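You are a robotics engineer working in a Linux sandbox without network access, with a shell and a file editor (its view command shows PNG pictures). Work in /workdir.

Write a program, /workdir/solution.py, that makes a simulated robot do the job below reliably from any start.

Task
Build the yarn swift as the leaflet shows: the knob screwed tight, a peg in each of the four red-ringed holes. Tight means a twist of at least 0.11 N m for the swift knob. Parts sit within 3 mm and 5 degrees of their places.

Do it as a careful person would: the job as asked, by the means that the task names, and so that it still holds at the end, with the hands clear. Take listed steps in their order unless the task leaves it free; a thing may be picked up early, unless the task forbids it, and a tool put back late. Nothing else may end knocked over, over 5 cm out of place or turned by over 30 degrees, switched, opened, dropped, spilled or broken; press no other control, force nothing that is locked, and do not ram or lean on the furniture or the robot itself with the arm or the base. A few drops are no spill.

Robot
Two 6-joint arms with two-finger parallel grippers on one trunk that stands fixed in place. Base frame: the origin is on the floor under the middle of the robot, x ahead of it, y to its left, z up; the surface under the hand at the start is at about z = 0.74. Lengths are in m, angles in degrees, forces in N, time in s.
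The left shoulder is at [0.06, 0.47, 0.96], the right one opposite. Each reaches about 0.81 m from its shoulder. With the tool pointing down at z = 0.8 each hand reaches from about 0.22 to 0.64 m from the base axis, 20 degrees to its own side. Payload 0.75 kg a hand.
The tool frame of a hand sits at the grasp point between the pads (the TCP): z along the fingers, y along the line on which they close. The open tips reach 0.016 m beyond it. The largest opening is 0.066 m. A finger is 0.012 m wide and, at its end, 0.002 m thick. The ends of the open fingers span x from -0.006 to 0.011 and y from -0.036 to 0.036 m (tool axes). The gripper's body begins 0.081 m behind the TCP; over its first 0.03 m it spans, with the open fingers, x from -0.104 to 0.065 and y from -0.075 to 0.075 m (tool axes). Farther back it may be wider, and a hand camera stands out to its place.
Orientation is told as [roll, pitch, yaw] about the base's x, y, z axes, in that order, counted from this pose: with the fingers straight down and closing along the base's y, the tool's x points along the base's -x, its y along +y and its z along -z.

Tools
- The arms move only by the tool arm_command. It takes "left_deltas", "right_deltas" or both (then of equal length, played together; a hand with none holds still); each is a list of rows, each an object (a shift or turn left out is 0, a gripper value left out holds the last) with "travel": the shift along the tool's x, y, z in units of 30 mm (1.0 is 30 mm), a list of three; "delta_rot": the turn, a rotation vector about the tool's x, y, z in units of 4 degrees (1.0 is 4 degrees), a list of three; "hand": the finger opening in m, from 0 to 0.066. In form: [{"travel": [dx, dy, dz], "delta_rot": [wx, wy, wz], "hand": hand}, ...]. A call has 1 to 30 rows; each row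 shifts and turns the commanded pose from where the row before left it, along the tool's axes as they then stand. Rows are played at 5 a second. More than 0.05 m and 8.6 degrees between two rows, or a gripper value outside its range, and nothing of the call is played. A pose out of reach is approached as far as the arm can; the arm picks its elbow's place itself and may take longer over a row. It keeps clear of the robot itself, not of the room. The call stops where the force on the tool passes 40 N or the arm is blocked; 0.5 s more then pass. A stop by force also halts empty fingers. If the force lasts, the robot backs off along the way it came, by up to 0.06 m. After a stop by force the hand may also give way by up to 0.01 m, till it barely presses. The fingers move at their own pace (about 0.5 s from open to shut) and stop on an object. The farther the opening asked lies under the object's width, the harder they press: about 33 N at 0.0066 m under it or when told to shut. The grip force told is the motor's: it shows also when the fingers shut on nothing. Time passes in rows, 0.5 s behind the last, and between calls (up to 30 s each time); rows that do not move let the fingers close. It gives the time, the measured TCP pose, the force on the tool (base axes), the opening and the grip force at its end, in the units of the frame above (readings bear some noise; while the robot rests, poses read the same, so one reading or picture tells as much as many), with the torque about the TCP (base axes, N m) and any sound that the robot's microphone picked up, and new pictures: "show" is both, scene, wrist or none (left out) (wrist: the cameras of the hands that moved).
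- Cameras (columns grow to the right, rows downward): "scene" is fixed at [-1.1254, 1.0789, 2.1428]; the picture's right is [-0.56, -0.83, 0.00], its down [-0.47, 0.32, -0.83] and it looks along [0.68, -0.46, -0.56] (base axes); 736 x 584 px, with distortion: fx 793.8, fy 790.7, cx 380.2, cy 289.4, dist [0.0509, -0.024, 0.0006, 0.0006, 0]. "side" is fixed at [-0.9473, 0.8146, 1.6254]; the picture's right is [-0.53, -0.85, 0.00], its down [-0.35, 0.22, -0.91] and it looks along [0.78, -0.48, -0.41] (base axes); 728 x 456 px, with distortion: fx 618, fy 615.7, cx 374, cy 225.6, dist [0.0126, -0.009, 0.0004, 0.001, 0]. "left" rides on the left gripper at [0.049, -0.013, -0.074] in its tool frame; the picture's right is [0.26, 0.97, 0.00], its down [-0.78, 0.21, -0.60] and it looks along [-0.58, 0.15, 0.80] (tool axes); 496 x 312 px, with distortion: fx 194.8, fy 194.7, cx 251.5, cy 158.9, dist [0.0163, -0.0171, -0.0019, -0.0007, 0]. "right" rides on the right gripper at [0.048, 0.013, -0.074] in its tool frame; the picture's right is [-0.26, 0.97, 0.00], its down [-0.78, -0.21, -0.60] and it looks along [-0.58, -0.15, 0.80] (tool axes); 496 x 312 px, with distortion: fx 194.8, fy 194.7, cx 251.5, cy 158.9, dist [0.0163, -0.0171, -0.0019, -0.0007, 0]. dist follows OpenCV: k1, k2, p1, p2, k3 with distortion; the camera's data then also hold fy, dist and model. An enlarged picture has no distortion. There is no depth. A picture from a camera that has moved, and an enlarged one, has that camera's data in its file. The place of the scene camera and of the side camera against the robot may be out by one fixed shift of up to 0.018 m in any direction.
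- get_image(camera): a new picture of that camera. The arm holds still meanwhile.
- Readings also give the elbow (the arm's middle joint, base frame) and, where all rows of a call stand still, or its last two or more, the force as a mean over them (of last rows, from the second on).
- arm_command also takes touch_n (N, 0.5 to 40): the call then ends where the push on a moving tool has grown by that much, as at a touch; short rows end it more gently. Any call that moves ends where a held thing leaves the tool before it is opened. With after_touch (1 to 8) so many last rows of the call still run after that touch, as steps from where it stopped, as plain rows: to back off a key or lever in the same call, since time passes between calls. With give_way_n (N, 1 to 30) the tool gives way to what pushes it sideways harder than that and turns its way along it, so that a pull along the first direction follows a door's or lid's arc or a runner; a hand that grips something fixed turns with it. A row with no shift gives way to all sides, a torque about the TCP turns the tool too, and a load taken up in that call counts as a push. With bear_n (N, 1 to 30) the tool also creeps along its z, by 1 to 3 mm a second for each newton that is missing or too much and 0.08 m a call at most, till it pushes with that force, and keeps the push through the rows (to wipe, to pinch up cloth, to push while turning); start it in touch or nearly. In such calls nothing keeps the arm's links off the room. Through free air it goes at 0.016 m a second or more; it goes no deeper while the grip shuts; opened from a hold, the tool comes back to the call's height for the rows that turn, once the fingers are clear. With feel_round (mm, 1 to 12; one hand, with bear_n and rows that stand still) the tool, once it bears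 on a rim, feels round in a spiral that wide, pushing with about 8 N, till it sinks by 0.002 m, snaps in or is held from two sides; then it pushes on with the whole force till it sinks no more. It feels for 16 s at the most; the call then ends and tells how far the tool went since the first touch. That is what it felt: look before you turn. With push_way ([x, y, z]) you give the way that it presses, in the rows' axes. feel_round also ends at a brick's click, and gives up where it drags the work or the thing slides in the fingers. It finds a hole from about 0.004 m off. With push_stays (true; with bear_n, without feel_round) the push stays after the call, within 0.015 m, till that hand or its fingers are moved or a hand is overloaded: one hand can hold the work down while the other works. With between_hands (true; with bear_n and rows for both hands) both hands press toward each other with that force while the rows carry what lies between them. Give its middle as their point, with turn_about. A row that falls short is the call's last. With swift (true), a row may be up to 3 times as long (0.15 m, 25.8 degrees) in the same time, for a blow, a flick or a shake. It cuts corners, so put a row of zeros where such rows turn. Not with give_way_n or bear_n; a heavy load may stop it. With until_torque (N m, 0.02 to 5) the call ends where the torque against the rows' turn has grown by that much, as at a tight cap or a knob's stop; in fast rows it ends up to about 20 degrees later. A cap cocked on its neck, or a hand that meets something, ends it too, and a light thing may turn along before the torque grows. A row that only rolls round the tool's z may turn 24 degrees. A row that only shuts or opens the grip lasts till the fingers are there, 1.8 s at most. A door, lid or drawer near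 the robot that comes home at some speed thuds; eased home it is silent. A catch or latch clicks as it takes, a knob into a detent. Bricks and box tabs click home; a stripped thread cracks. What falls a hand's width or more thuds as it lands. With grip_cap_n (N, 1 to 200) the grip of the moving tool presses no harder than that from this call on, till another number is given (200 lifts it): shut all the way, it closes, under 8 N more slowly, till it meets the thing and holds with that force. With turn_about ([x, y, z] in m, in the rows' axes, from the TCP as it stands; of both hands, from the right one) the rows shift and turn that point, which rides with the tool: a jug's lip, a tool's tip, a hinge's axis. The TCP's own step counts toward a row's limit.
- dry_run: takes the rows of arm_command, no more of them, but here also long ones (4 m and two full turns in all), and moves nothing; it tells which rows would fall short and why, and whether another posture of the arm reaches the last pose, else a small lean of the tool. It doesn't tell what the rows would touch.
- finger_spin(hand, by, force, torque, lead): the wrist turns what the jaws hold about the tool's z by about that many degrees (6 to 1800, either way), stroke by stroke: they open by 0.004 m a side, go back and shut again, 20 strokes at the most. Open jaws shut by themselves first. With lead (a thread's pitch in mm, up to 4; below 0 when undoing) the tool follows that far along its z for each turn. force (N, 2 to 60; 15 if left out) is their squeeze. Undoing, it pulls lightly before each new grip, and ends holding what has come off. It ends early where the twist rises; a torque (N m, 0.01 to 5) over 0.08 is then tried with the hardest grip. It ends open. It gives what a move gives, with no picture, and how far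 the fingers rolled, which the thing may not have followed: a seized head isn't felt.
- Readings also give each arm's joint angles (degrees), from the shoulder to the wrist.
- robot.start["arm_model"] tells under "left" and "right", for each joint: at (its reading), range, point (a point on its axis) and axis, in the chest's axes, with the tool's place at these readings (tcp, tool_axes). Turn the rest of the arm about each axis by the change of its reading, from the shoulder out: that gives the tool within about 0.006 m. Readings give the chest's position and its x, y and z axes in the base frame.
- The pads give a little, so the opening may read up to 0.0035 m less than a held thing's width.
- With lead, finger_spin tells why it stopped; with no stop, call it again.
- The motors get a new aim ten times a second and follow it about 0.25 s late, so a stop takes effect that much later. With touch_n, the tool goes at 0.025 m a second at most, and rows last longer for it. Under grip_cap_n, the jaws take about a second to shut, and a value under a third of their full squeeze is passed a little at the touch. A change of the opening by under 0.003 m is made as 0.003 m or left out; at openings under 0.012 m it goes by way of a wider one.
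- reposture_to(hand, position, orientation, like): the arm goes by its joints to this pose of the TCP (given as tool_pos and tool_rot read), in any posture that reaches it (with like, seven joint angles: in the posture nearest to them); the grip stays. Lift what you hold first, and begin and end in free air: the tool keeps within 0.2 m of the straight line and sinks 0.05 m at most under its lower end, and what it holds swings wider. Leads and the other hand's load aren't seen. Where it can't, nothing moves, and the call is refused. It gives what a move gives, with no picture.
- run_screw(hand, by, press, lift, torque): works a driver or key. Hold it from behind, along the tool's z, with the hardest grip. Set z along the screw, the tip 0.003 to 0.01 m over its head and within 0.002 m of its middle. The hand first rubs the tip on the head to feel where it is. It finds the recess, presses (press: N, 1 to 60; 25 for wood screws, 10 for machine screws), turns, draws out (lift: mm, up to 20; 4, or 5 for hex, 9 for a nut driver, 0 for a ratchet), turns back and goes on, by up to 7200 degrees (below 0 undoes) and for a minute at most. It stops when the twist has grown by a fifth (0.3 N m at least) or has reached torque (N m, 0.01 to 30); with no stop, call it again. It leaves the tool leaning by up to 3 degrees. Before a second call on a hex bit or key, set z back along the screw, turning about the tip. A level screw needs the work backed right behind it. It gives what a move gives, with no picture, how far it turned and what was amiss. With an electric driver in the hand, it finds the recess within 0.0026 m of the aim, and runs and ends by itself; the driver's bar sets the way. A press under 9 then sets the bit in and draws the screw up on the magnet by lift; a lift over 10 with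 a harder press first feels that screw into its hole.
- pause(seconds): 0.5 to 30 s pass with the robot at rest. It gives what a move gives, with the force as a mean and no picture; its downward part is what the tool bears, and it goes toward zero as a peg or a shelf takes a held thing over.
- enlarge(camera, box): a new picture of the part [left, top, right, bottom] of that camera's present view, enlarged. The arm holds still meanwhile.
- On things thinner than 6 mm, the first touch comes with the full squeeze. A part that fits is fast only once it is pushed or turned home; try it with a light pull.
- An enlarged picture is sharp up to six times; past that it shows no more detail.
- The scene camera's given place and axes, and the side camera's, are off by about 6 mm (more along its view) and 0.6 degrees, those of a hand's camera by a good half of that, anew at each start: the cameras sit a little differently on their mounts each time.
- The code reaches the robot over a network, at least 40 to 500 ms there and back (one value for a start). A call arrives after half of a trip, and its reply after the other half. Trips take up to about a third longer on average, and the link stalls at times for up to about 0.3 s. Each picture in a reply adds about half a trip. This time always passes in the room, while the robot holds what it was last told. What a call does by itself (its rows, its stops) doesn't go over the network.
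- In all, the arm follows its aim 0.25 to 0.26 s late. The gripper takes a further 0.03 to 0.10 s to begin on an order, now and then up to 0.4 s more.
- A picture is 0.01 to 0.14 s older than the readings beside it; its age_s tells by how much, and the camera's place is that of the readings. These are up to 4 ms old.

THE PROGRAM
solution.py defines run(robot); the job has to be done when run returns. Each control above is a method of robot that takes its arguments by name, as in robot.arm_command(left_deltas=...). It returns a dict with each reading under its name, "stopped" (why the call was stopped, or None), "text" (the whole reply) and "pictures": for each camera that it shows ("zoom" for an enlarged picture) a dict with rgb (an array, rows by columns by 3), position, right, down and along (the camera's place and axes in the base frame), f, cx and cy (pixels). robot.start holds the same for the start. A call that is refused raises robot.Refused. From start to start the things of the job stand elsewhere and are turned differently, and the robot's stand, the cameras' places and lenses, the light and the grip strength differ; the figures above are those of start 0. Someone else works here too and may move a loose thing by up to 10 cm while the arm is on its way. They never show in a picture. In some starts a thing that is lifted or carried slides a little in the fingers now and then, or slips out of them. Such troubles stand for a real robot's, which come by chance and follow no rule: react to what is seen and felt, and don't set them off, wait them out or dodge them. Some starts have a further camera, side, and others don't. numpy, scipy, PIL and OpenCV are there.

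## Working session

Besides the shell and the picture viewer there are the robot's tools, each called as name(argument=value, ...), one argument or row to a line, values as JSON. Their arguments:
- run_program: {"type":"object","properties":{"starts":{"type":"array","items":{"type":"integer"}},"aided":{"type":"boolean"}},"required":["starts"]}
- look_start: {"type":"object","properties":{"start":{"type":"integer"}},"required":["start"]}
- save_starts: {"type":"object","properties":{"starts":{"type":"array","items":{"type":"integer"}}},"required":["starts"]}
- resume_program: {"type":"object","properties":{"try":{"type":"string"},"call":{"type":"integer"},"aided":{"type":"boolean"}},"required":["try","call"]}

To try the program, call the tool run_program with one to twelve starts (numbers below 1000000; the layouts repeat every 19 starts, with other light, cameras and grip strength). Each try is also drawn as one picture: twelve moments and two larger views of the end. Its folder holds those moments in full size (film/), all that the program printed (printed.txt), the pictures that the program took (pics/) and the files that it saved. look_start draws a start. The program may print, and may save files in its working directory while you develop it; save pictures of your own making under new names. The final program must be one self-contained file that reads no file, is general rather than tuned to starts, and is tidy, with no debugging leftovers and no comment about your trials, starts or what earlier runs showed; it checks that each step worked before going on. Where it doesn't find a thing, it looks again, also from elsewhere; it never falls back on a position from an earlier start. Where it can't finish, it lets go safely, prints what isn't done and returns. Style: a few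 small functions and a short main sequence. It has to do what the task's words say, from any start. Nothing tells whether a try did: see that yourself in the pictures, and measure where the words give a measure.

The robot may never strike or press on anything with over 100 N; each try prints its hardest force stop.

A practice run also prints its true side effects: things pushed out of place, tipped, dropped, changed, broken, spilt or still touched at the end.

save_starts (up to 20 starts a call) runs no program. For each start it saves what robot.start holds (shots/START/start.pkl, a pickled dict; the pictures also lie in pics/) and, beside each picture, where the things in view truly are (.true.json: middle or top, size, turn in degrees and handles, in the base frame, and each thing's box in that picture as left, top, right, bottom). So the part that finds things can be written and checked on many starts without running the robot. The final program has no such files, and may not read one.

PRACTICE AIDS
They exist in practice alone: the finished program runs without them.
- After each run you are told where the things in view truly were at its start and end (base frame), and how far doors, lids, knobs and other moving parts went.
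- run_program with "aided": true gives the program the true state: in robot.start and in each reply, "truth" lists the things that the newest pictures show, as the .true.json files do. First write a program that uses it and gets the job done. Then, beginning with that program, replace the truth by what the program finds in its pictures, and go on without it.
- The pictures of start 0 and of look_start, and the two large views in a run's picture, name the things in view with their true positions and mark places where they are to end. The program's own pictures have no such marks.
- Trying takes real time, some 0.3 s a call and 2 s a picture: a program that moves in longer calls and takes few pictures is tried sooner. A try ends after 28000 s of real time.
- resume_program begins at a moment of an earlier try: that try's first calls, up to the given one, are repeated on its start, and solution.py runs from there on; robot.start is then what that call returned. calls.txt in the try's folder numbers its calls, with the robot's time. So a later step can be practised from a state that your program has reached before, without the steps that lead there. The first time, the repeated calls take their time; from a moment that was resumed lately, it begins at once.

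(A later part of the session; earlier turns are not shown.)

View /workdir/pics/sheet.png

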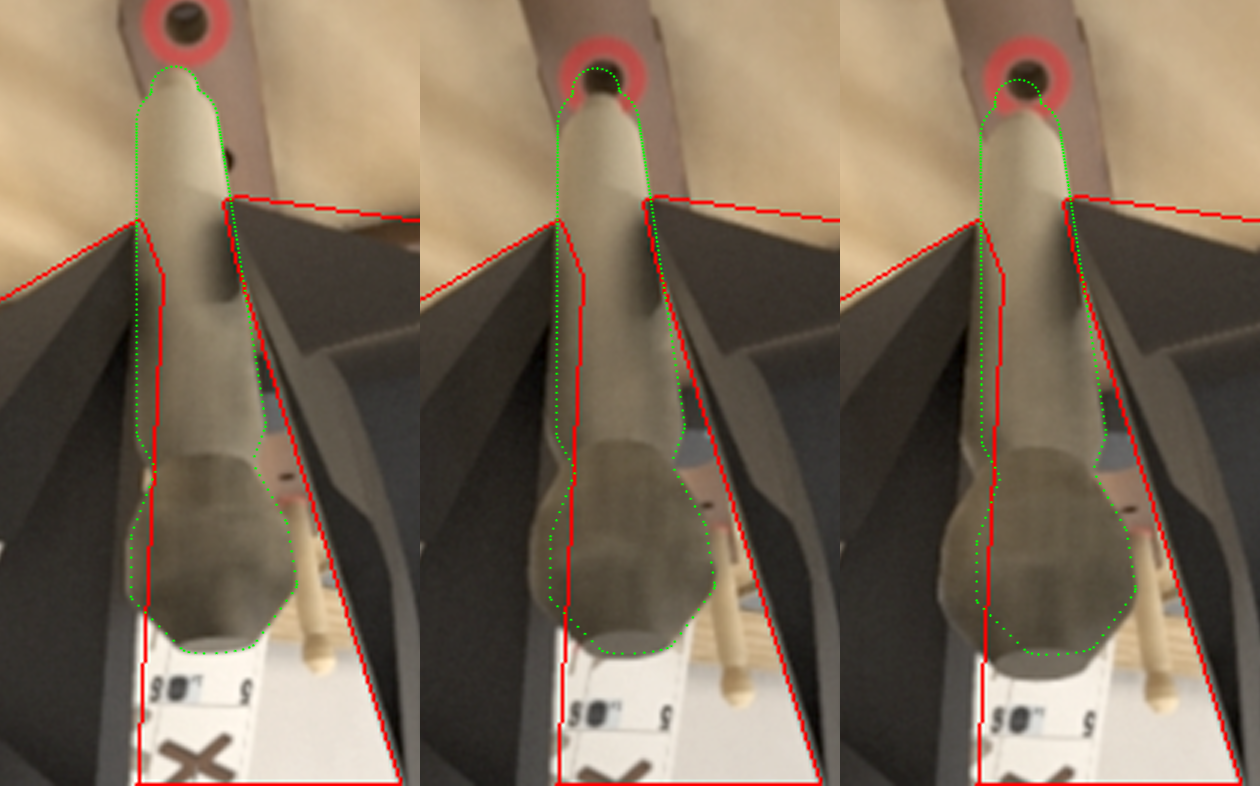

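```bash
cd /workdir; wc -l dev/core.py dev/main.py; cat dev/core.py
```

```text
  541 dev/core.py
  578 dev/main.py
 1119 total
"""Builds the yarn swift: collar, pale arm, dark arm, knob, four pegs.

Each arm first calibrates itself on the foot with its hand camera. The parts are found, on the bench
and in the hand, by fitting their outlines to the pictures. Poses are 4 x 4 matrices in the base frame."""
from contextlib import suppress
from itertools import product

import cv2
import numpy as np
from scipy.optimize import least_squares
from scipy.spatial.transform import Rotation

BENCH = 0.74
DEG = np.pi / 180
OPEN = 0.066
REACH = 0.578           # shoulder to wrist, a little short of a straight arm
HAND = 0.2              # wrist to grasp point
JOINTS = [0, 1, 3, 4, 5, 6]
WIGGLE = np.sin(np.outer(np.arange(1, 25) * np.pi / 12, (2, 3, 0)))


class Trouble(Exception):
    """A step could not be done."""


# ---------------------------------------------------------------- geometry

def frame(pos=(0, 0, 0), turn=(0, 0, 0)):
    T = np.eye(4)
    T[:3, :3], T[:3, 3] = cv2.Rodrigues(np.array(turn, float))[0], pos
    return T


def upright(pos=(0, 0, 0), yaw=0.0):
    return frame(pos, (0, 0, yaw))


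def pointing(pos, yaw, lean=0.0):
    """Tool pose with the fingers down, leaning towards the direction `yaw`."""
    return upright(pos, yaw) @ frame(turn=(0, -lean, 0)) @ np.diag([-1., 1, -1, 1])


def between(A, B):
    """Shift and rotation vector that take pose A to pose B, in A's axes."""
    D = np.linalg.inv(A) @ B
    sine = (D[[2, 0, 1], [1, 2, 0]] - D[[1, 2, 0], [2, 0, 1]]) / 2
    angle = np.arctan2(np.linalg.norm(sine), (np.trace(D) - 2) / 2)
    return np.r_[D[:3, 3], sine / np.sinc(angle / np.pi)]


def place(T, points):
    return np.asarray(points) @ T[..., :3, :3].swapaxes(-1, -2) + T[..., None, :3, 3]


def unit(v):
    return v / (np.linalg.norm(v, axis=-1, keepdims=True) + 1e-12)


def heading(T):
    return np.arctan2(-T[0, 1], T[1, 1])


def wrap(angle, period=2 * np.pi):
    return (angle + period / 2) % period - period / 2


def grid(span, step, length=0.0):
    """Level shifts that cover a square of half-width `span`, drawn out along x by `length`."""
    xs, ys = (np.arange(-round(half / step), round(half / step) + 1) * step for half in (span + length, span))
    return np.array([(x, y, 0) for x in xs for y in ys])


def raised(T, height):
    return frame((0, 0, height)) @ T


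def turns(T, degrees):
    return [T @ upright(yaw=angle * DEG) for angle in degrees]


def facing(T, yaw, period):
    """T turned by a whole number of periods so that it heads nearest to `yaw`."""
    return upright(T[:3, 3], yaw + wrap(heading(T) - yaw, period))


# ------------------------------------------------------------------ vision

def ring(radius, z, x=0.0, count=48):
    a = np.arange(count) * 2 * np.pi / count
    return np.c_[x + radius * np.cos(a), radius * np.sin(a), np.full(count, z)]


def block(low, high, radius=0.0):
    """Corner points of a box with rounded edges."""
    low, high = np.array(low), np.array(high)
    signs, ball = np.array(list(product((-1, 1), repeat=3))), unit(np.array(list(product(range(3), repeat=3))[1:]))
    corners = signs[:, None] * ((high - low) / 2 + radius * (ball - 1))
    return np.unique(corners.reshape(-1, 3), axis=0) + (low + high) / 2


def ramp(value, zero, one):
    return np.clip((value - zero) / (one - zero), 0, 1)


class Shape:
    """A part as the camera sees it: its colour, convex solids, and the rims of holes and such."""

    def __init__(self, name, tint, solids, marks=(), width=0.0, sway=0):
        self.name, self.tint, self.solids, self.marks = name, tint, solids, list(marks)
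        self.width, self.sway = width, sway     # between the fingers; degrees that it may tip there

    def outline(self, eye, step, marks=True):
        """Points on the edges seen from `eye`, and the way into the material at each."""
        loops = []
        for solid in self.solids:
            ahead = unit(np.clip(eye, solid.min(axis=0), solid.max(axis=0)) - eye)
            right = unit(np.cross(ahead, (0.3, 0.9, 0.01)))
            seen = (solid - eye) @ np.array([right, np.cross(right, ahead), ahead]).T
            loops.append(solid[cv2.convexHull(np.float32(seen[:, :2] / seen[:, 2:]), returnPoints=False)[:, 0]])
        cones = [unit(np.cross(eye - loop, np.roll(loop, -1, 0) - loop)) for loop in loops]
        points, ways = [], []
        for k, loop in enumerate(loops + marks * self.marks):
            sides = np.roll(loop, -1, 0) - loop
            ends = np.r_[0, np.cumsum(np.linalg.norm(sides, axis=1))]
            at = np.arange(step / 2, ends[-1], step)
            i = np.searchsorted(ends, at) - 1
            on = loop[i] + unit(sides[i]) * (at - ends[i])[:, None]
            bare = np.ones(len(on), bool)
            for cone in cones[:k] + cones[k + 1:] if k < len(cones) else []:
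                bare &= ((on - eye) @ cone.T).min(axis=1) < 0
            points.append(on[bare])
            ways.append(unit(np.cross(eye - on, sides[i]))[bare])
        return np.vstack(points), np.vstack(ways)


# Tints: how well a pixel matches a colour, from its log brightness, redness and blueness against the bench.

def brown(light, red, blue):
    return ramp(red + blue / 2, 0.03, 0.11) * ramp(light, -0.1, -0.35) * ramp(light, -1.9, -1.5)


def blond(light, red, blue):
    return ramp(blue, 0.27, 0.19) * ramp(red, 0.02, -0.04) * ramp(light, -0.15, 0.1)


def grey(light, red, blue):
    return ramp(blue, 0.14, 0.26) * ramp(red, 0.0, -0.1)


def white(light, red, blue):
    return ramp(light, -0.15, 0.1) * ramp(blue, 0.05, 0.17)


def wood(light, red, blue):
    return 1 - grey(light, red, blue)


def black(light, red, blue):
    return -2 * light


def coal(light, red, blue):
    return ramp(red, 0.05, -0.05) * ramp(light, -0.1, -0.4)


def scarlet(light, red, blue):
    return ramp(red, 0.15, 0.45)


def bar(start, end, height=0.016):
    return block((start, -0.014, 0), (end, 0.014, height), 0.001)


def turned(*profile):
    """A round solid, from pairs of radius and height."""
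    return np.vstack([ring(radius, z) for radius, z in profile])


def crossed(parts):
    return parts + [place(upright(yaw=90 * DEG), part) for part in parts]


HOLES = [ring(radius, 0.016, side * x) for side in (-1, 1)
         for radius, x in ((0.005, 0.11), (0.005, 0.15), (0.0105, 0.15), (0.005, 0.19))]
NOTCH = np.array([(0.0144, -0.014, 0.008), (0.0144, 0.014, 0.008), (0.0144, 0.014, 0.016), (0.0144, -0.014, 0.016)])
FOOT = Shape('foot', brown, crossed([block((-0.14, -0.02, 0), (0.14, 0.02, 0.022), 0.0045)]))
COLLAR = Shape('collar', white, [turned((0.018, 0), (0.018, 0.02))], [ring(0.018, 0.02), ring(0.0049, 0.02)], 0.036)
PALE = Shape('pale arm', blond, [bar(-0.22, -0.0144), bar(-0.02, 0.02, 0.008), bar(0.0144, 0.22)],
             HOLES + [ring(0.0049, 0.008), NOTCH], 0.028, 12)
DARK = Shape('dark arm', brown, [bar(-0.22, 0.22)], HOLES + [ring(0.0049, 0.016)], 0.028, 12)
SWIFT = Shape('swift', None, crossed(DARK.solids), crossed(HOLES))
KNOB = Shape('knob', black, [turned((0.0154, 0), (0.0154, 0.02), (0.0137, 0.022))], [], 0.032)
SEATED_PEG = Shape('peg', wood, [turned((0.008, 0.014), (0.008, 0.082), (0.0056, 0.087)),
                                 turned((0.0056, 0.087), (0.0086, 0.095), (0.0086, 0.101), (0.0036, 0.106))])
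PEG = Shape('peg', None, SEATED_PEG.solids + [turned((0.0038, 0), (0.0049, 0.0012), (0.0049, 0.014))], [], 0.016)
RING = Shape('red ring', scarlet, [ring(0.0105, 0)], [ring(0.007, 0), ring(0.005, 0)])
TRAY = Shape('peg tray', grey, [block((-0.124, -0.079, 0.006), (0.124, 0.079, 0.009))])


def fingers(opening):
    """Two convex solids that enclose the fingers, in the tool's frame."""
    finger = np.array([(-0.003, 0, 0.018), (0.008, 0, 0.018), (0.008, 0.002, 0.018), (0.016, 0.05, -0.042),
                       (0.021, 0.008, -0.06), (-0.03, 0.008, -0.06), (-0.03, 0.09, -0.06)])
    return [(finger + (0, opening / 2, 0)) * (1, side, 1) for side in (-1, 1)]


def camera_pose(picture):
    T = frame(picture['position'])
    T[:3, :3] = np.array([picture['right'], picture['down'], picture['along']]).T
    return T


class View:
    """An undistorted hand-camera picture, with the camera's and the tool's pose and the bench's colour."""

    def __init__(self, picture, joints, tool, camera, bench):
        self.joints, self.tool, self.camera, self.bench = joints, tool, camera, bench
        self.lens = np.array([[picture['f'], 0, picture['cx']],
                              [0, picture.get('fy', picture['f']), picture['cy']], [0, 0, 1]])
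        self.rgb = cv2.undistort(picture['rgb'], self.lens, np.array(picture.get('dist', np.zeros(5))))
        self.free = np.ones(self.rgb.shape[:2], np.uint8)

    def tinted(self, tint):
        """How far each pixel has a certain colour, judged against the bench."""
        r, g, b = np.moveaxis(np.log((cv2.GaussianBlur(self.rgb, (0, 0), 0.8) + 2.0) / self.bench), 2, 0)
        return tint(g, r - g, b - g)

    def colour(self, tint, points):
        """How far the points in view have that colour, on average."""
        values = self.sample(self.tinted(tint), self.pixels(points))
        return np.nansum(values) / max(np.isfinite(values).sum(), 1)

    def pixels(self, points):
        seen = place(np.linalg.inv(self.camera), points) @ self.lens.T
        return seen[..., :2] / np.maximum(seen[..., 2:], 1e-3)

    def hide(self, points):
        """Leaves out the part of the picture that a convex solid covers."""
        depth = place(np.linalg.inv(self.camera), points)[:, 2:] - 0.005
        ahead = depth[:, 0] > 0
        if ahead.any():
            share = depth[ahead, None] / (depth[ahead, None] - depth[~ahead])
            cuts = points[ahead, None] * (1 - share) + points[~ahead] * share
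            seen = self.pixels(np.vstack([points[ahead], *cuts]))
            cv2.fillConvexPoly(self.free, cv2.convexHull(seen.astype(np.int32)), 0)

    def hide_part(self, shape, T, margin):
        for solid in shape.solids:
            self.hide(place(T, solid + margin * np.sign(solid - solid.mean(axis=0))))

    def sample(self, image, pixels):
        """The image at these pixels; nan where it is hidden or outside."""
        image = np.where(self.free[..., None], np.atleast_3d(image), np.nan).astype(np.float32)
        u = pixels.reshape(len(pixels), -1, 2).astype(np.float32)
        return cv2.remap(image, u, None, cv2.INTER_LINEAR, borderValue=[np.nan] * 4).reshape(*pixels.shape[:-1], -1)

    def eye(self, T):
        return (np.linalg.inv(T) @ self.camera)[:3, 3]

    def search(self, shape, poses, shifts, step, by_colour=True):
        """Of all `poses` moved by all `shifts`, the one whose outline stands out best, and its score (0 to 1)."""
        image, best = self.tinted(shape.tint) if by_colour else np.log(self.rgb + 10.0), (-1.0, None)
        for T in poses:
            points, ways = shape.outline(self.eye(T), 2 * step, not by_colour)
            inner, outer = (self.sample(image, self.pixels(place(T, points + side * step * ways) + shifts[:, None]))
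                            for side in (1, -1))
            contrast = 2 * (inner - outer)[..., 0] if by_colour else 4 * np.linalg.norm(inner - outer, axis=2)
            scores = np.nan_to_num(np.tanh(contrast)).mean(axis=1)
            if scores.max() > best[0]:
                best = (scores.max(), frame(shifts[scores.argmax()]) @ T)
        return best

    def edges(self, shape, T, window, tint=None):
        """Outline points that have an edge within `window` pixels: point, edge pixel, edge normal."""
        eye = self.eye(T)
        points, ways = shape.outline(eye, 1.5 * np.linalg.norm(eye) / self.lens[0, 0], tint is None)
        at = self.pixels(place(T, points))
        along = unit(self.pixels(place(T, points + 1e-4 * np.cross(ways, eye - points))) - at)
        normal = along[:, ::-1] * (1, -1)
        normal *= np.sign(((self.pixels(place(T, points + 1e-4 * ways)) - at) * normal).sum(1))[:, None]
        steps = np.arange(-window - 3, window + 3.1, 0.5)
        across = at[:, None, None] + steps[:, None, None] * normal[:, None, None]
        strips = across + [[-1], [0], [1]] * along[:, None, None]
        colour = np.log(self.sample(self.rgb, strips).mean(axis=2) + 10)
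        slope = np.nan_to_num(np.linalg.norm(colour[:, 4:-8] - colour[:, 8:-4], axis=2))
        before, here, after = slope[:, :-2], slope[:, 1:-1], slope[:, 2:]
        strength = here * (here >= before) * (here > after) * (before * after > 0)
        if tint is not None:
            inside = self.sample(tint, strips).mean(axis=(2, 3))
            strength *= (inside[:, 13:-1] * (1 - inside[:, 1:-13]) > 0.3)
        found = (strength.max(axis=1) > 0.06) & np.isfinite(colour[:, len(steps) // 2, 0])
        pick = np.arange(len(at)), (strength * np.exp(-(steps[7:-7] / window) ** 2)).argmax(axis=1)
        bend = np.minimum((before - 2 * here + after)[pick], -1e-6)
        offset = steps[7:][pick[1]] + 0.25 * (before - after)[pick] / bend
        return points[found], (at + offset[:, None] * normal)[found], normal[found]

    def fit(self, shape, start, slack, windows=(6, 4, 3, 2, 2), by_colour=False):
        """Pulls the outline onto the picture's edges; `slack` is how far `start` may be out, along and about its axes.

        Returns the pose and the share of the outline in view that lies on an edge."""
        x, slack, tint = np.zeros(6), np.array(slack, float), self.tinted(shape.tint) if by_colour else None

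        def misses(x):
            return ((self.pixels(place(start @ frame(x[:3], x[3:]), points)) - pixels) * normal).sum(axis=1)

        for window in windows:
            points, pixels, normal = self.edges(shape, start @ frame(x[:3], x[3:]), window, tint)
            for _ in range(4):
                miss = misses(x)
                slopes = np.array([misses(x + 1e-6 * e) - miss for e in np.eye(6)]) / 1e-6
                weighted = slopes / (1 + (4 * miss / window) ** 2)
                x -= np.linalg.solve(weighted @ slopes.T + np.diag(slack ** -2), weighted @ miss + x / slack ** 2)
        T = start @ frame(x[:3], x[3:])
        outline = shape.outline(self.eye(T), 1.5 * np.linalg.norm(self.eye(T)) / self.lens[0, 0], not by_colour)[0]
        in_view = np.isfinite(self.sample(self.free, self.pixels(place(T, outline)))).sum()
        return T, (np.abs(misses(x)) < 0.6).sum() / max(in_view, len(outline) / 8)


# -------------------------------------------------------------------- arms

class Arm:
    """One arm. Poses are true ones: the readings corrected by the calibrated joint offsets."""

    def __init__(self, robot, side):
        self.robot, self.side, self.sign = robot, side, 1 if side == 'right' else -1
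        model, chest = robot.start['arm_model'][side], np.array(robot.start['chest position'])
        self.zero = np.radians(model['at'])[JOINTS]
        self.points, self.axes = np.array(model['point'])[JOINTS] + chest, unit(np.array(model['axis'])[JOINTS])
        self.home = frame(model['tcp'] + chest, cv2.Rodrigues(np.array(model['tool_axes']).T)[0][:, 0])
        self.shoulder = self.points[1]
        self.offsets, self.sightings = np.zeros(6), []
        self.reply, self.aim, self.bench, self.parked = robot.start, None, None, False
        self.foot = None                                # where this arm last saw the foot
        self.load = self.held = self.origin = None      # the part in the hand, its pose there, where it came from
        self.told_mount = np.linalg.inv(self.reading()) @ camera_pose(robot.start['pictures'][side])
        self.mount = self.told_mount

    def forward(self, q):
        """Tool pose at the joint angles q, and its derivative in the tool's axes."""
        T, axes, points = np.eye(4), [], []
        for axis, point, angle in zip(self.axes, self.points, q - self.zero):
            axes.append(T[:3, :3] @ axis)
            points.append(T[:3, :3] @ point + T[:3, 3])
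            T = T @ frame(point, axis * angle) @ frame(-point)
        T = T @ self.home
        return T, np.c_[np.cross(axes, T[:3, 3] - points) @ T[:3, :3], axes @ T[:3, :3]].T

    def inverse(self, T):
        bearing = self.bearing(T[:3, 3] - HAND * T[:3, 2])
        q = np.array([self.sign * bearing, 0.5, 1.3, 0, 1.3, wrap(self.sign * (bearing - heading(T)))])
        for _ in range(30):
            here, slopes = self.forward(q)
            miss = between(here, T)
            if np.abs(miss).max() < 1e-7:
                return q
            q = q + np.clip(np.linalg.solve(slopes, miss), -0.4, 0.4)
        raise Trouble(f'the {self.side} arm cannot reach {np.round(T[:3, 3], 2)}')

    def bearing(self, point):
        return np.arctan2(point[1] - self.shoulder[1], point[0] - self.shoulder[0])

    def wrist(self, T):
        """From the shoulder to the wrist, with the tool at T."""
        return T[:3, 3] - HAND * T[:3, 2] - self.shoulder

    def reaches(self, T):
        return np.linalg.norm(self.wrist(T)) < REACH

    def leaning(self, point, lean, shift=np.eye(4)):
        """The tool pose `shift` from `point`, leaning away from the shoulder by `lean` or as much more as it must."""
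        poses = [pointing(point, self.bearing(point), lean + extra * DEG) @ shift for extra in range(0, 50, 3)]
        return next((T for T in poses if self.reaches(T)), poses[-1])

    def reading(self):
        roll, pitch, yaw = np.radians(self.reply[self.side + '_tool_rot'])
        return (upright(self.reply[self.side + '_tool_pos'], yaw) @ frame(turn=(0, pitch, 0))
                @ frame(turn=(roll, 0, 0)) @ pointing((0, 0, 0), 0))

    def pose(self):
        return self.forward(self.inverse(self.reading()) + self.offsets)[0]

    def commanded(self):
        return self.forward(self.aim + self.offsets)[0]

    def push(self):
        return self.reply[self.side + '_force'][2]

    def twist(self):
        return self.reply[self.side + '_wrist_torque'][2]

    def opening(self):
        return self.reply[self.side + '_opening']

    def call(self, control, **arguments):
        """Uses one of the robot's controls and tells why it stopped, if it did."""
        try:
            self.reply, self.parked = getattr(self.robot, control)(**arguments), False
        except self.robot.Refused as refusal:
            raise Trouble(f'the {self.side} arm refused: {refusal}')
        if self.reply['stopped']:
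            self.aim = self.inverse(self.reading())
        return self.reply['stopped']

    def reposture(self, q):
        """Goes to the joint angles q, which also sets the commanded pose anew."""
        T, like = self.forward(q)[0], np.zeros(7)
        like[JOINTS] = np.degrees(q)
        angles = Rotation.from_matrix((T @ pointing((0, 0, 0), 0))[:3, :3]).as_euler('xyz', degrees=True)
        if self.call('reposture_to', hand=self.side, position=T[:3, 3].tolist(),
                     orientation=angles.tolist(), like=like.tolist()):
            raise Trouble(f'the {self.side} arm {self.reply["stopped"]}')
        self.aim = q

    def park(self):
        """Goes straight up and then off to the side."""
        if not self.parked:
            if self.aim is not None:
                self.go(self.within_reach(raised(self.commanded(), max(0.99 - self.commanded()[2, 3], 0))), hand=OPEN)
            self.reposture(self.inverse(pointing((0.3, -0.55 * self.sign, 1.02), 0)))
            self.parked = True

    def play(self, path, hand=None):
        """Commands the joint angles in `path`, one row each, and lets the arm come to rest."""
        poses = [self.forward(q)[0] for q in [self.aim, *path]]
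        steps = [between(a, b) for a, b in zip(poses, poses[1:])] + [np.zeros(6)] * 2
        rows = [{'travel': (s[:3] / 0.03).tolist(), 'delta_rot': (s[3:] / (4 * DEG)).tolist()} for s in steps]
        if hand is not None:
            rows[0]['hand'] = hand
        for i in range(0, len(rows), 30):
            if self.call('arm_command', **{self.side + '_deltas': rows[i:i + 30]}):
                raise Trouble(f'the {self.side} arm {self.reply["stopped"]}')
        self.aim = [self.aim, *path][-1]

    def roll(self, angle, pace=23, **limits):
        """Turns the last joint to `angle`, `pace` degrees a row, and tells whether something stopped it."""
        by = (angle - self.aim[5]) / DEG
        count = int(abs(by) / pace) + 1
        self.aim = np.r_[self.aim[:5], angle]
        rows = [{'delta_rot': [0, 0, by / count / 4]}] * count + [{}]
        return self.call('arm_command', **{self.side + '_deltas': rows}, **limits)

    def go(self, *goals, step=0.025, hand=None):
        """Moves through the goals on straight lines, `step` metres a row."""
        path = [self.aim]
        for goal in goals:
            q0, q1 = path[-1], self.inverse(goal) - self.offsets
            p0, p1 = self.forward(q0)[0][:3, 3], self.forward(q1)[0][:3, 3]
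            turn = np.abs(q1 - q0)[[0, 3, 4, 5]].sum()
            count = int(max(np.linalg.norm(p1 - p0), 0.2 * turn) / step) + 1
            for share in np.arange(1, count + 1) / count:
                T = self.forward(q0 + share * (q1 - q0))[0]
                T[:3, 3] = p0 + share * (p1 - p0)
                path.append(self.inverse(T))
        self.play(path[1:], hand)

    def within_reach(self, T):
        """T, drawn level towards the shoulder as far as need be."""
        wrist = self.wrist(T)
        excess = np.linalg.norm(wrist[:2]) - np.sqrt(REACH ** 2 - wrist[2] ** 2)
        return frame(-max(excess, 0) * unit(wrist * (1, 1, 0))) @ T

    def travel(self, *goals, height=0.94, hand=None):
        """Goes to the last goal by way of the others, crossing at `height` or above."""
        high = [raised(T, max(height - T[2, 3], 0)) for T in (self.commanded(), *goals)]
        self.go(*map(self.within_reach, high), goals[-1], hand=hand)

    def rise(self, height):
        """Lifts straight up, having first taken up the joints' friction, which grows with the reach."""
        T = self.reading()
        reach = np.linalg.norm(self.wrist(T)[:2])
        self.play([self.inverse(T) + np.radians([0, -4.3 * reach, -0.72, 0, 0.12, 0])])
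        self.go(self.within_reach(raised(self.commanded(), height)), step=0.006)

    def lower(self, goal, held=np.eye(4), mouth=0.0, care=0.0005, wiggles=0, push=3.0, home=0.003):
        """Sinks the hand's load onto `goal`, steering by the readings, and returns the height that is left.

        It is lined up to within `care` before it passes the height `mouth`. Where it bears
        `push` newtons while still more than `home` too high, it is wiggled, ever wider."""
        aim, free, patience = between(goal, self.commanded() @ held), [2.0], 14
        widths = [0.003 + 0.0006 * k for k in range(wiggles)]
        for _ in range(80):
            off, figure = between(goal, self.pose() @ held), np.zeros((1, 3))
            gap, miss = off[2] - mouth, np.linalg.norm(off[:2])
            blocked = gap < 0.016 and self.push() > max(np.median(free), 2) + push
            if off[2] < (home if blocked else 0.0005) or self.push() > 16 or blocked and not widths:
                break
            if blocked:
                aim[:2] -= 0.7 * off[:2]
                figure = widths.pop(0) * WIGGLE
            elif gap > 0 and len(widths) == wiggles:
                free.append(self.push())
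                aim -= off * (0.7, 0.7, 0, 0.4, 0.4, 0.5)
                if miss > care + 0.1 * max(gap - 0.003, 0) and patience:
                    patience -= 1
                    aim[:2] -= 0.0003 * unit(off[:2])
                else:
                    aim[2] -= np.clip(gap / 4, 0.002, 0.012)
            else:
                aim[2] -= 0.002
            self.play([self.inverse(goal @ frame(aim[:3] + shift, aim[3:]) @ np.linalg.inv(held)) - self.offsets
                       for shift in figure])
        return off[2]

    def look(self):
        picture = self.robot.get_image(camera=self.side)['pictures'][self.side]
        q = self.inverse(camera_pose(picture) @ np.linalg.inv(self.told_mount))
        tool = self.forward(q + self.offsets)[0]
        view = View(picture, q, tool, tool @ self.mount, self.bench)
        for finger in fingers(self.opening()):
            view.hide(place(tool, finger))
        if self.bench is None:
            colours = view.sample(view.rgb, view.pixels(grid(0.2, 0.01) + (0.44, 0, BENCH)))
            self.bench = view.bench = np.nanmedian(colours, axis=0)
        return view

    def look_at(self, point, distance, swing=0.0, lean=0.0):
        """Brings `point` into the free upper part of the picture, and looks."""
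        sight = distance * unit(np.array([-0.3, -0.1 * self.sign, 0.95])) + self.mount[:3, 3]
        T = self.leaning(point, lean, upright(yaw=swing) @ frame(-sight))
        self.travel(T, height=T[2, 3], hand=OPEN)
        return self.look()

    def calibrate(self):
        """Finds the joint offsets and the camera's mount that explain all sightings of the foot."""
        def unpack(x):
            return x[:6], self.told_mount @ frame(x[6:9], x[9:12]), upright((x[12], x[13], BENCH), x[14])

        def misses(x):
            offsets, mount, foot = unpack(x)
            each = [between(foot, self.forward(q + offsets)[0] @ mount @ seen) for q, seen in self.sightings]
            return np.r_[(np.array(each) / [5e-4, 5e-4, 1e-3, 0.008, 0.008, 0.004]).ravel(),
                         x[:12] / ([0.04] * 3 + [0.07] * 3 + [0.005] * 3 + [0.008] * 3),
                         between(told, self.forward(first + offsets)[0])[:3] / 0.005]

        first, seen = self.sightings[0]
        told = self.forward(first)[0]
        foot = told @ self.told_mount @ seen
        solved = least_squares(misses, np.r_[np.zeros(12), foot[:2, 3], heading(foot)], loss='soft_l1', x_scale=0.01)
        if solved.cost > 50:
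            raise Trouble('the sightings of the foot do not agree')
        self.offsets, self.mount, self.foot = unpack(solved.x)
```

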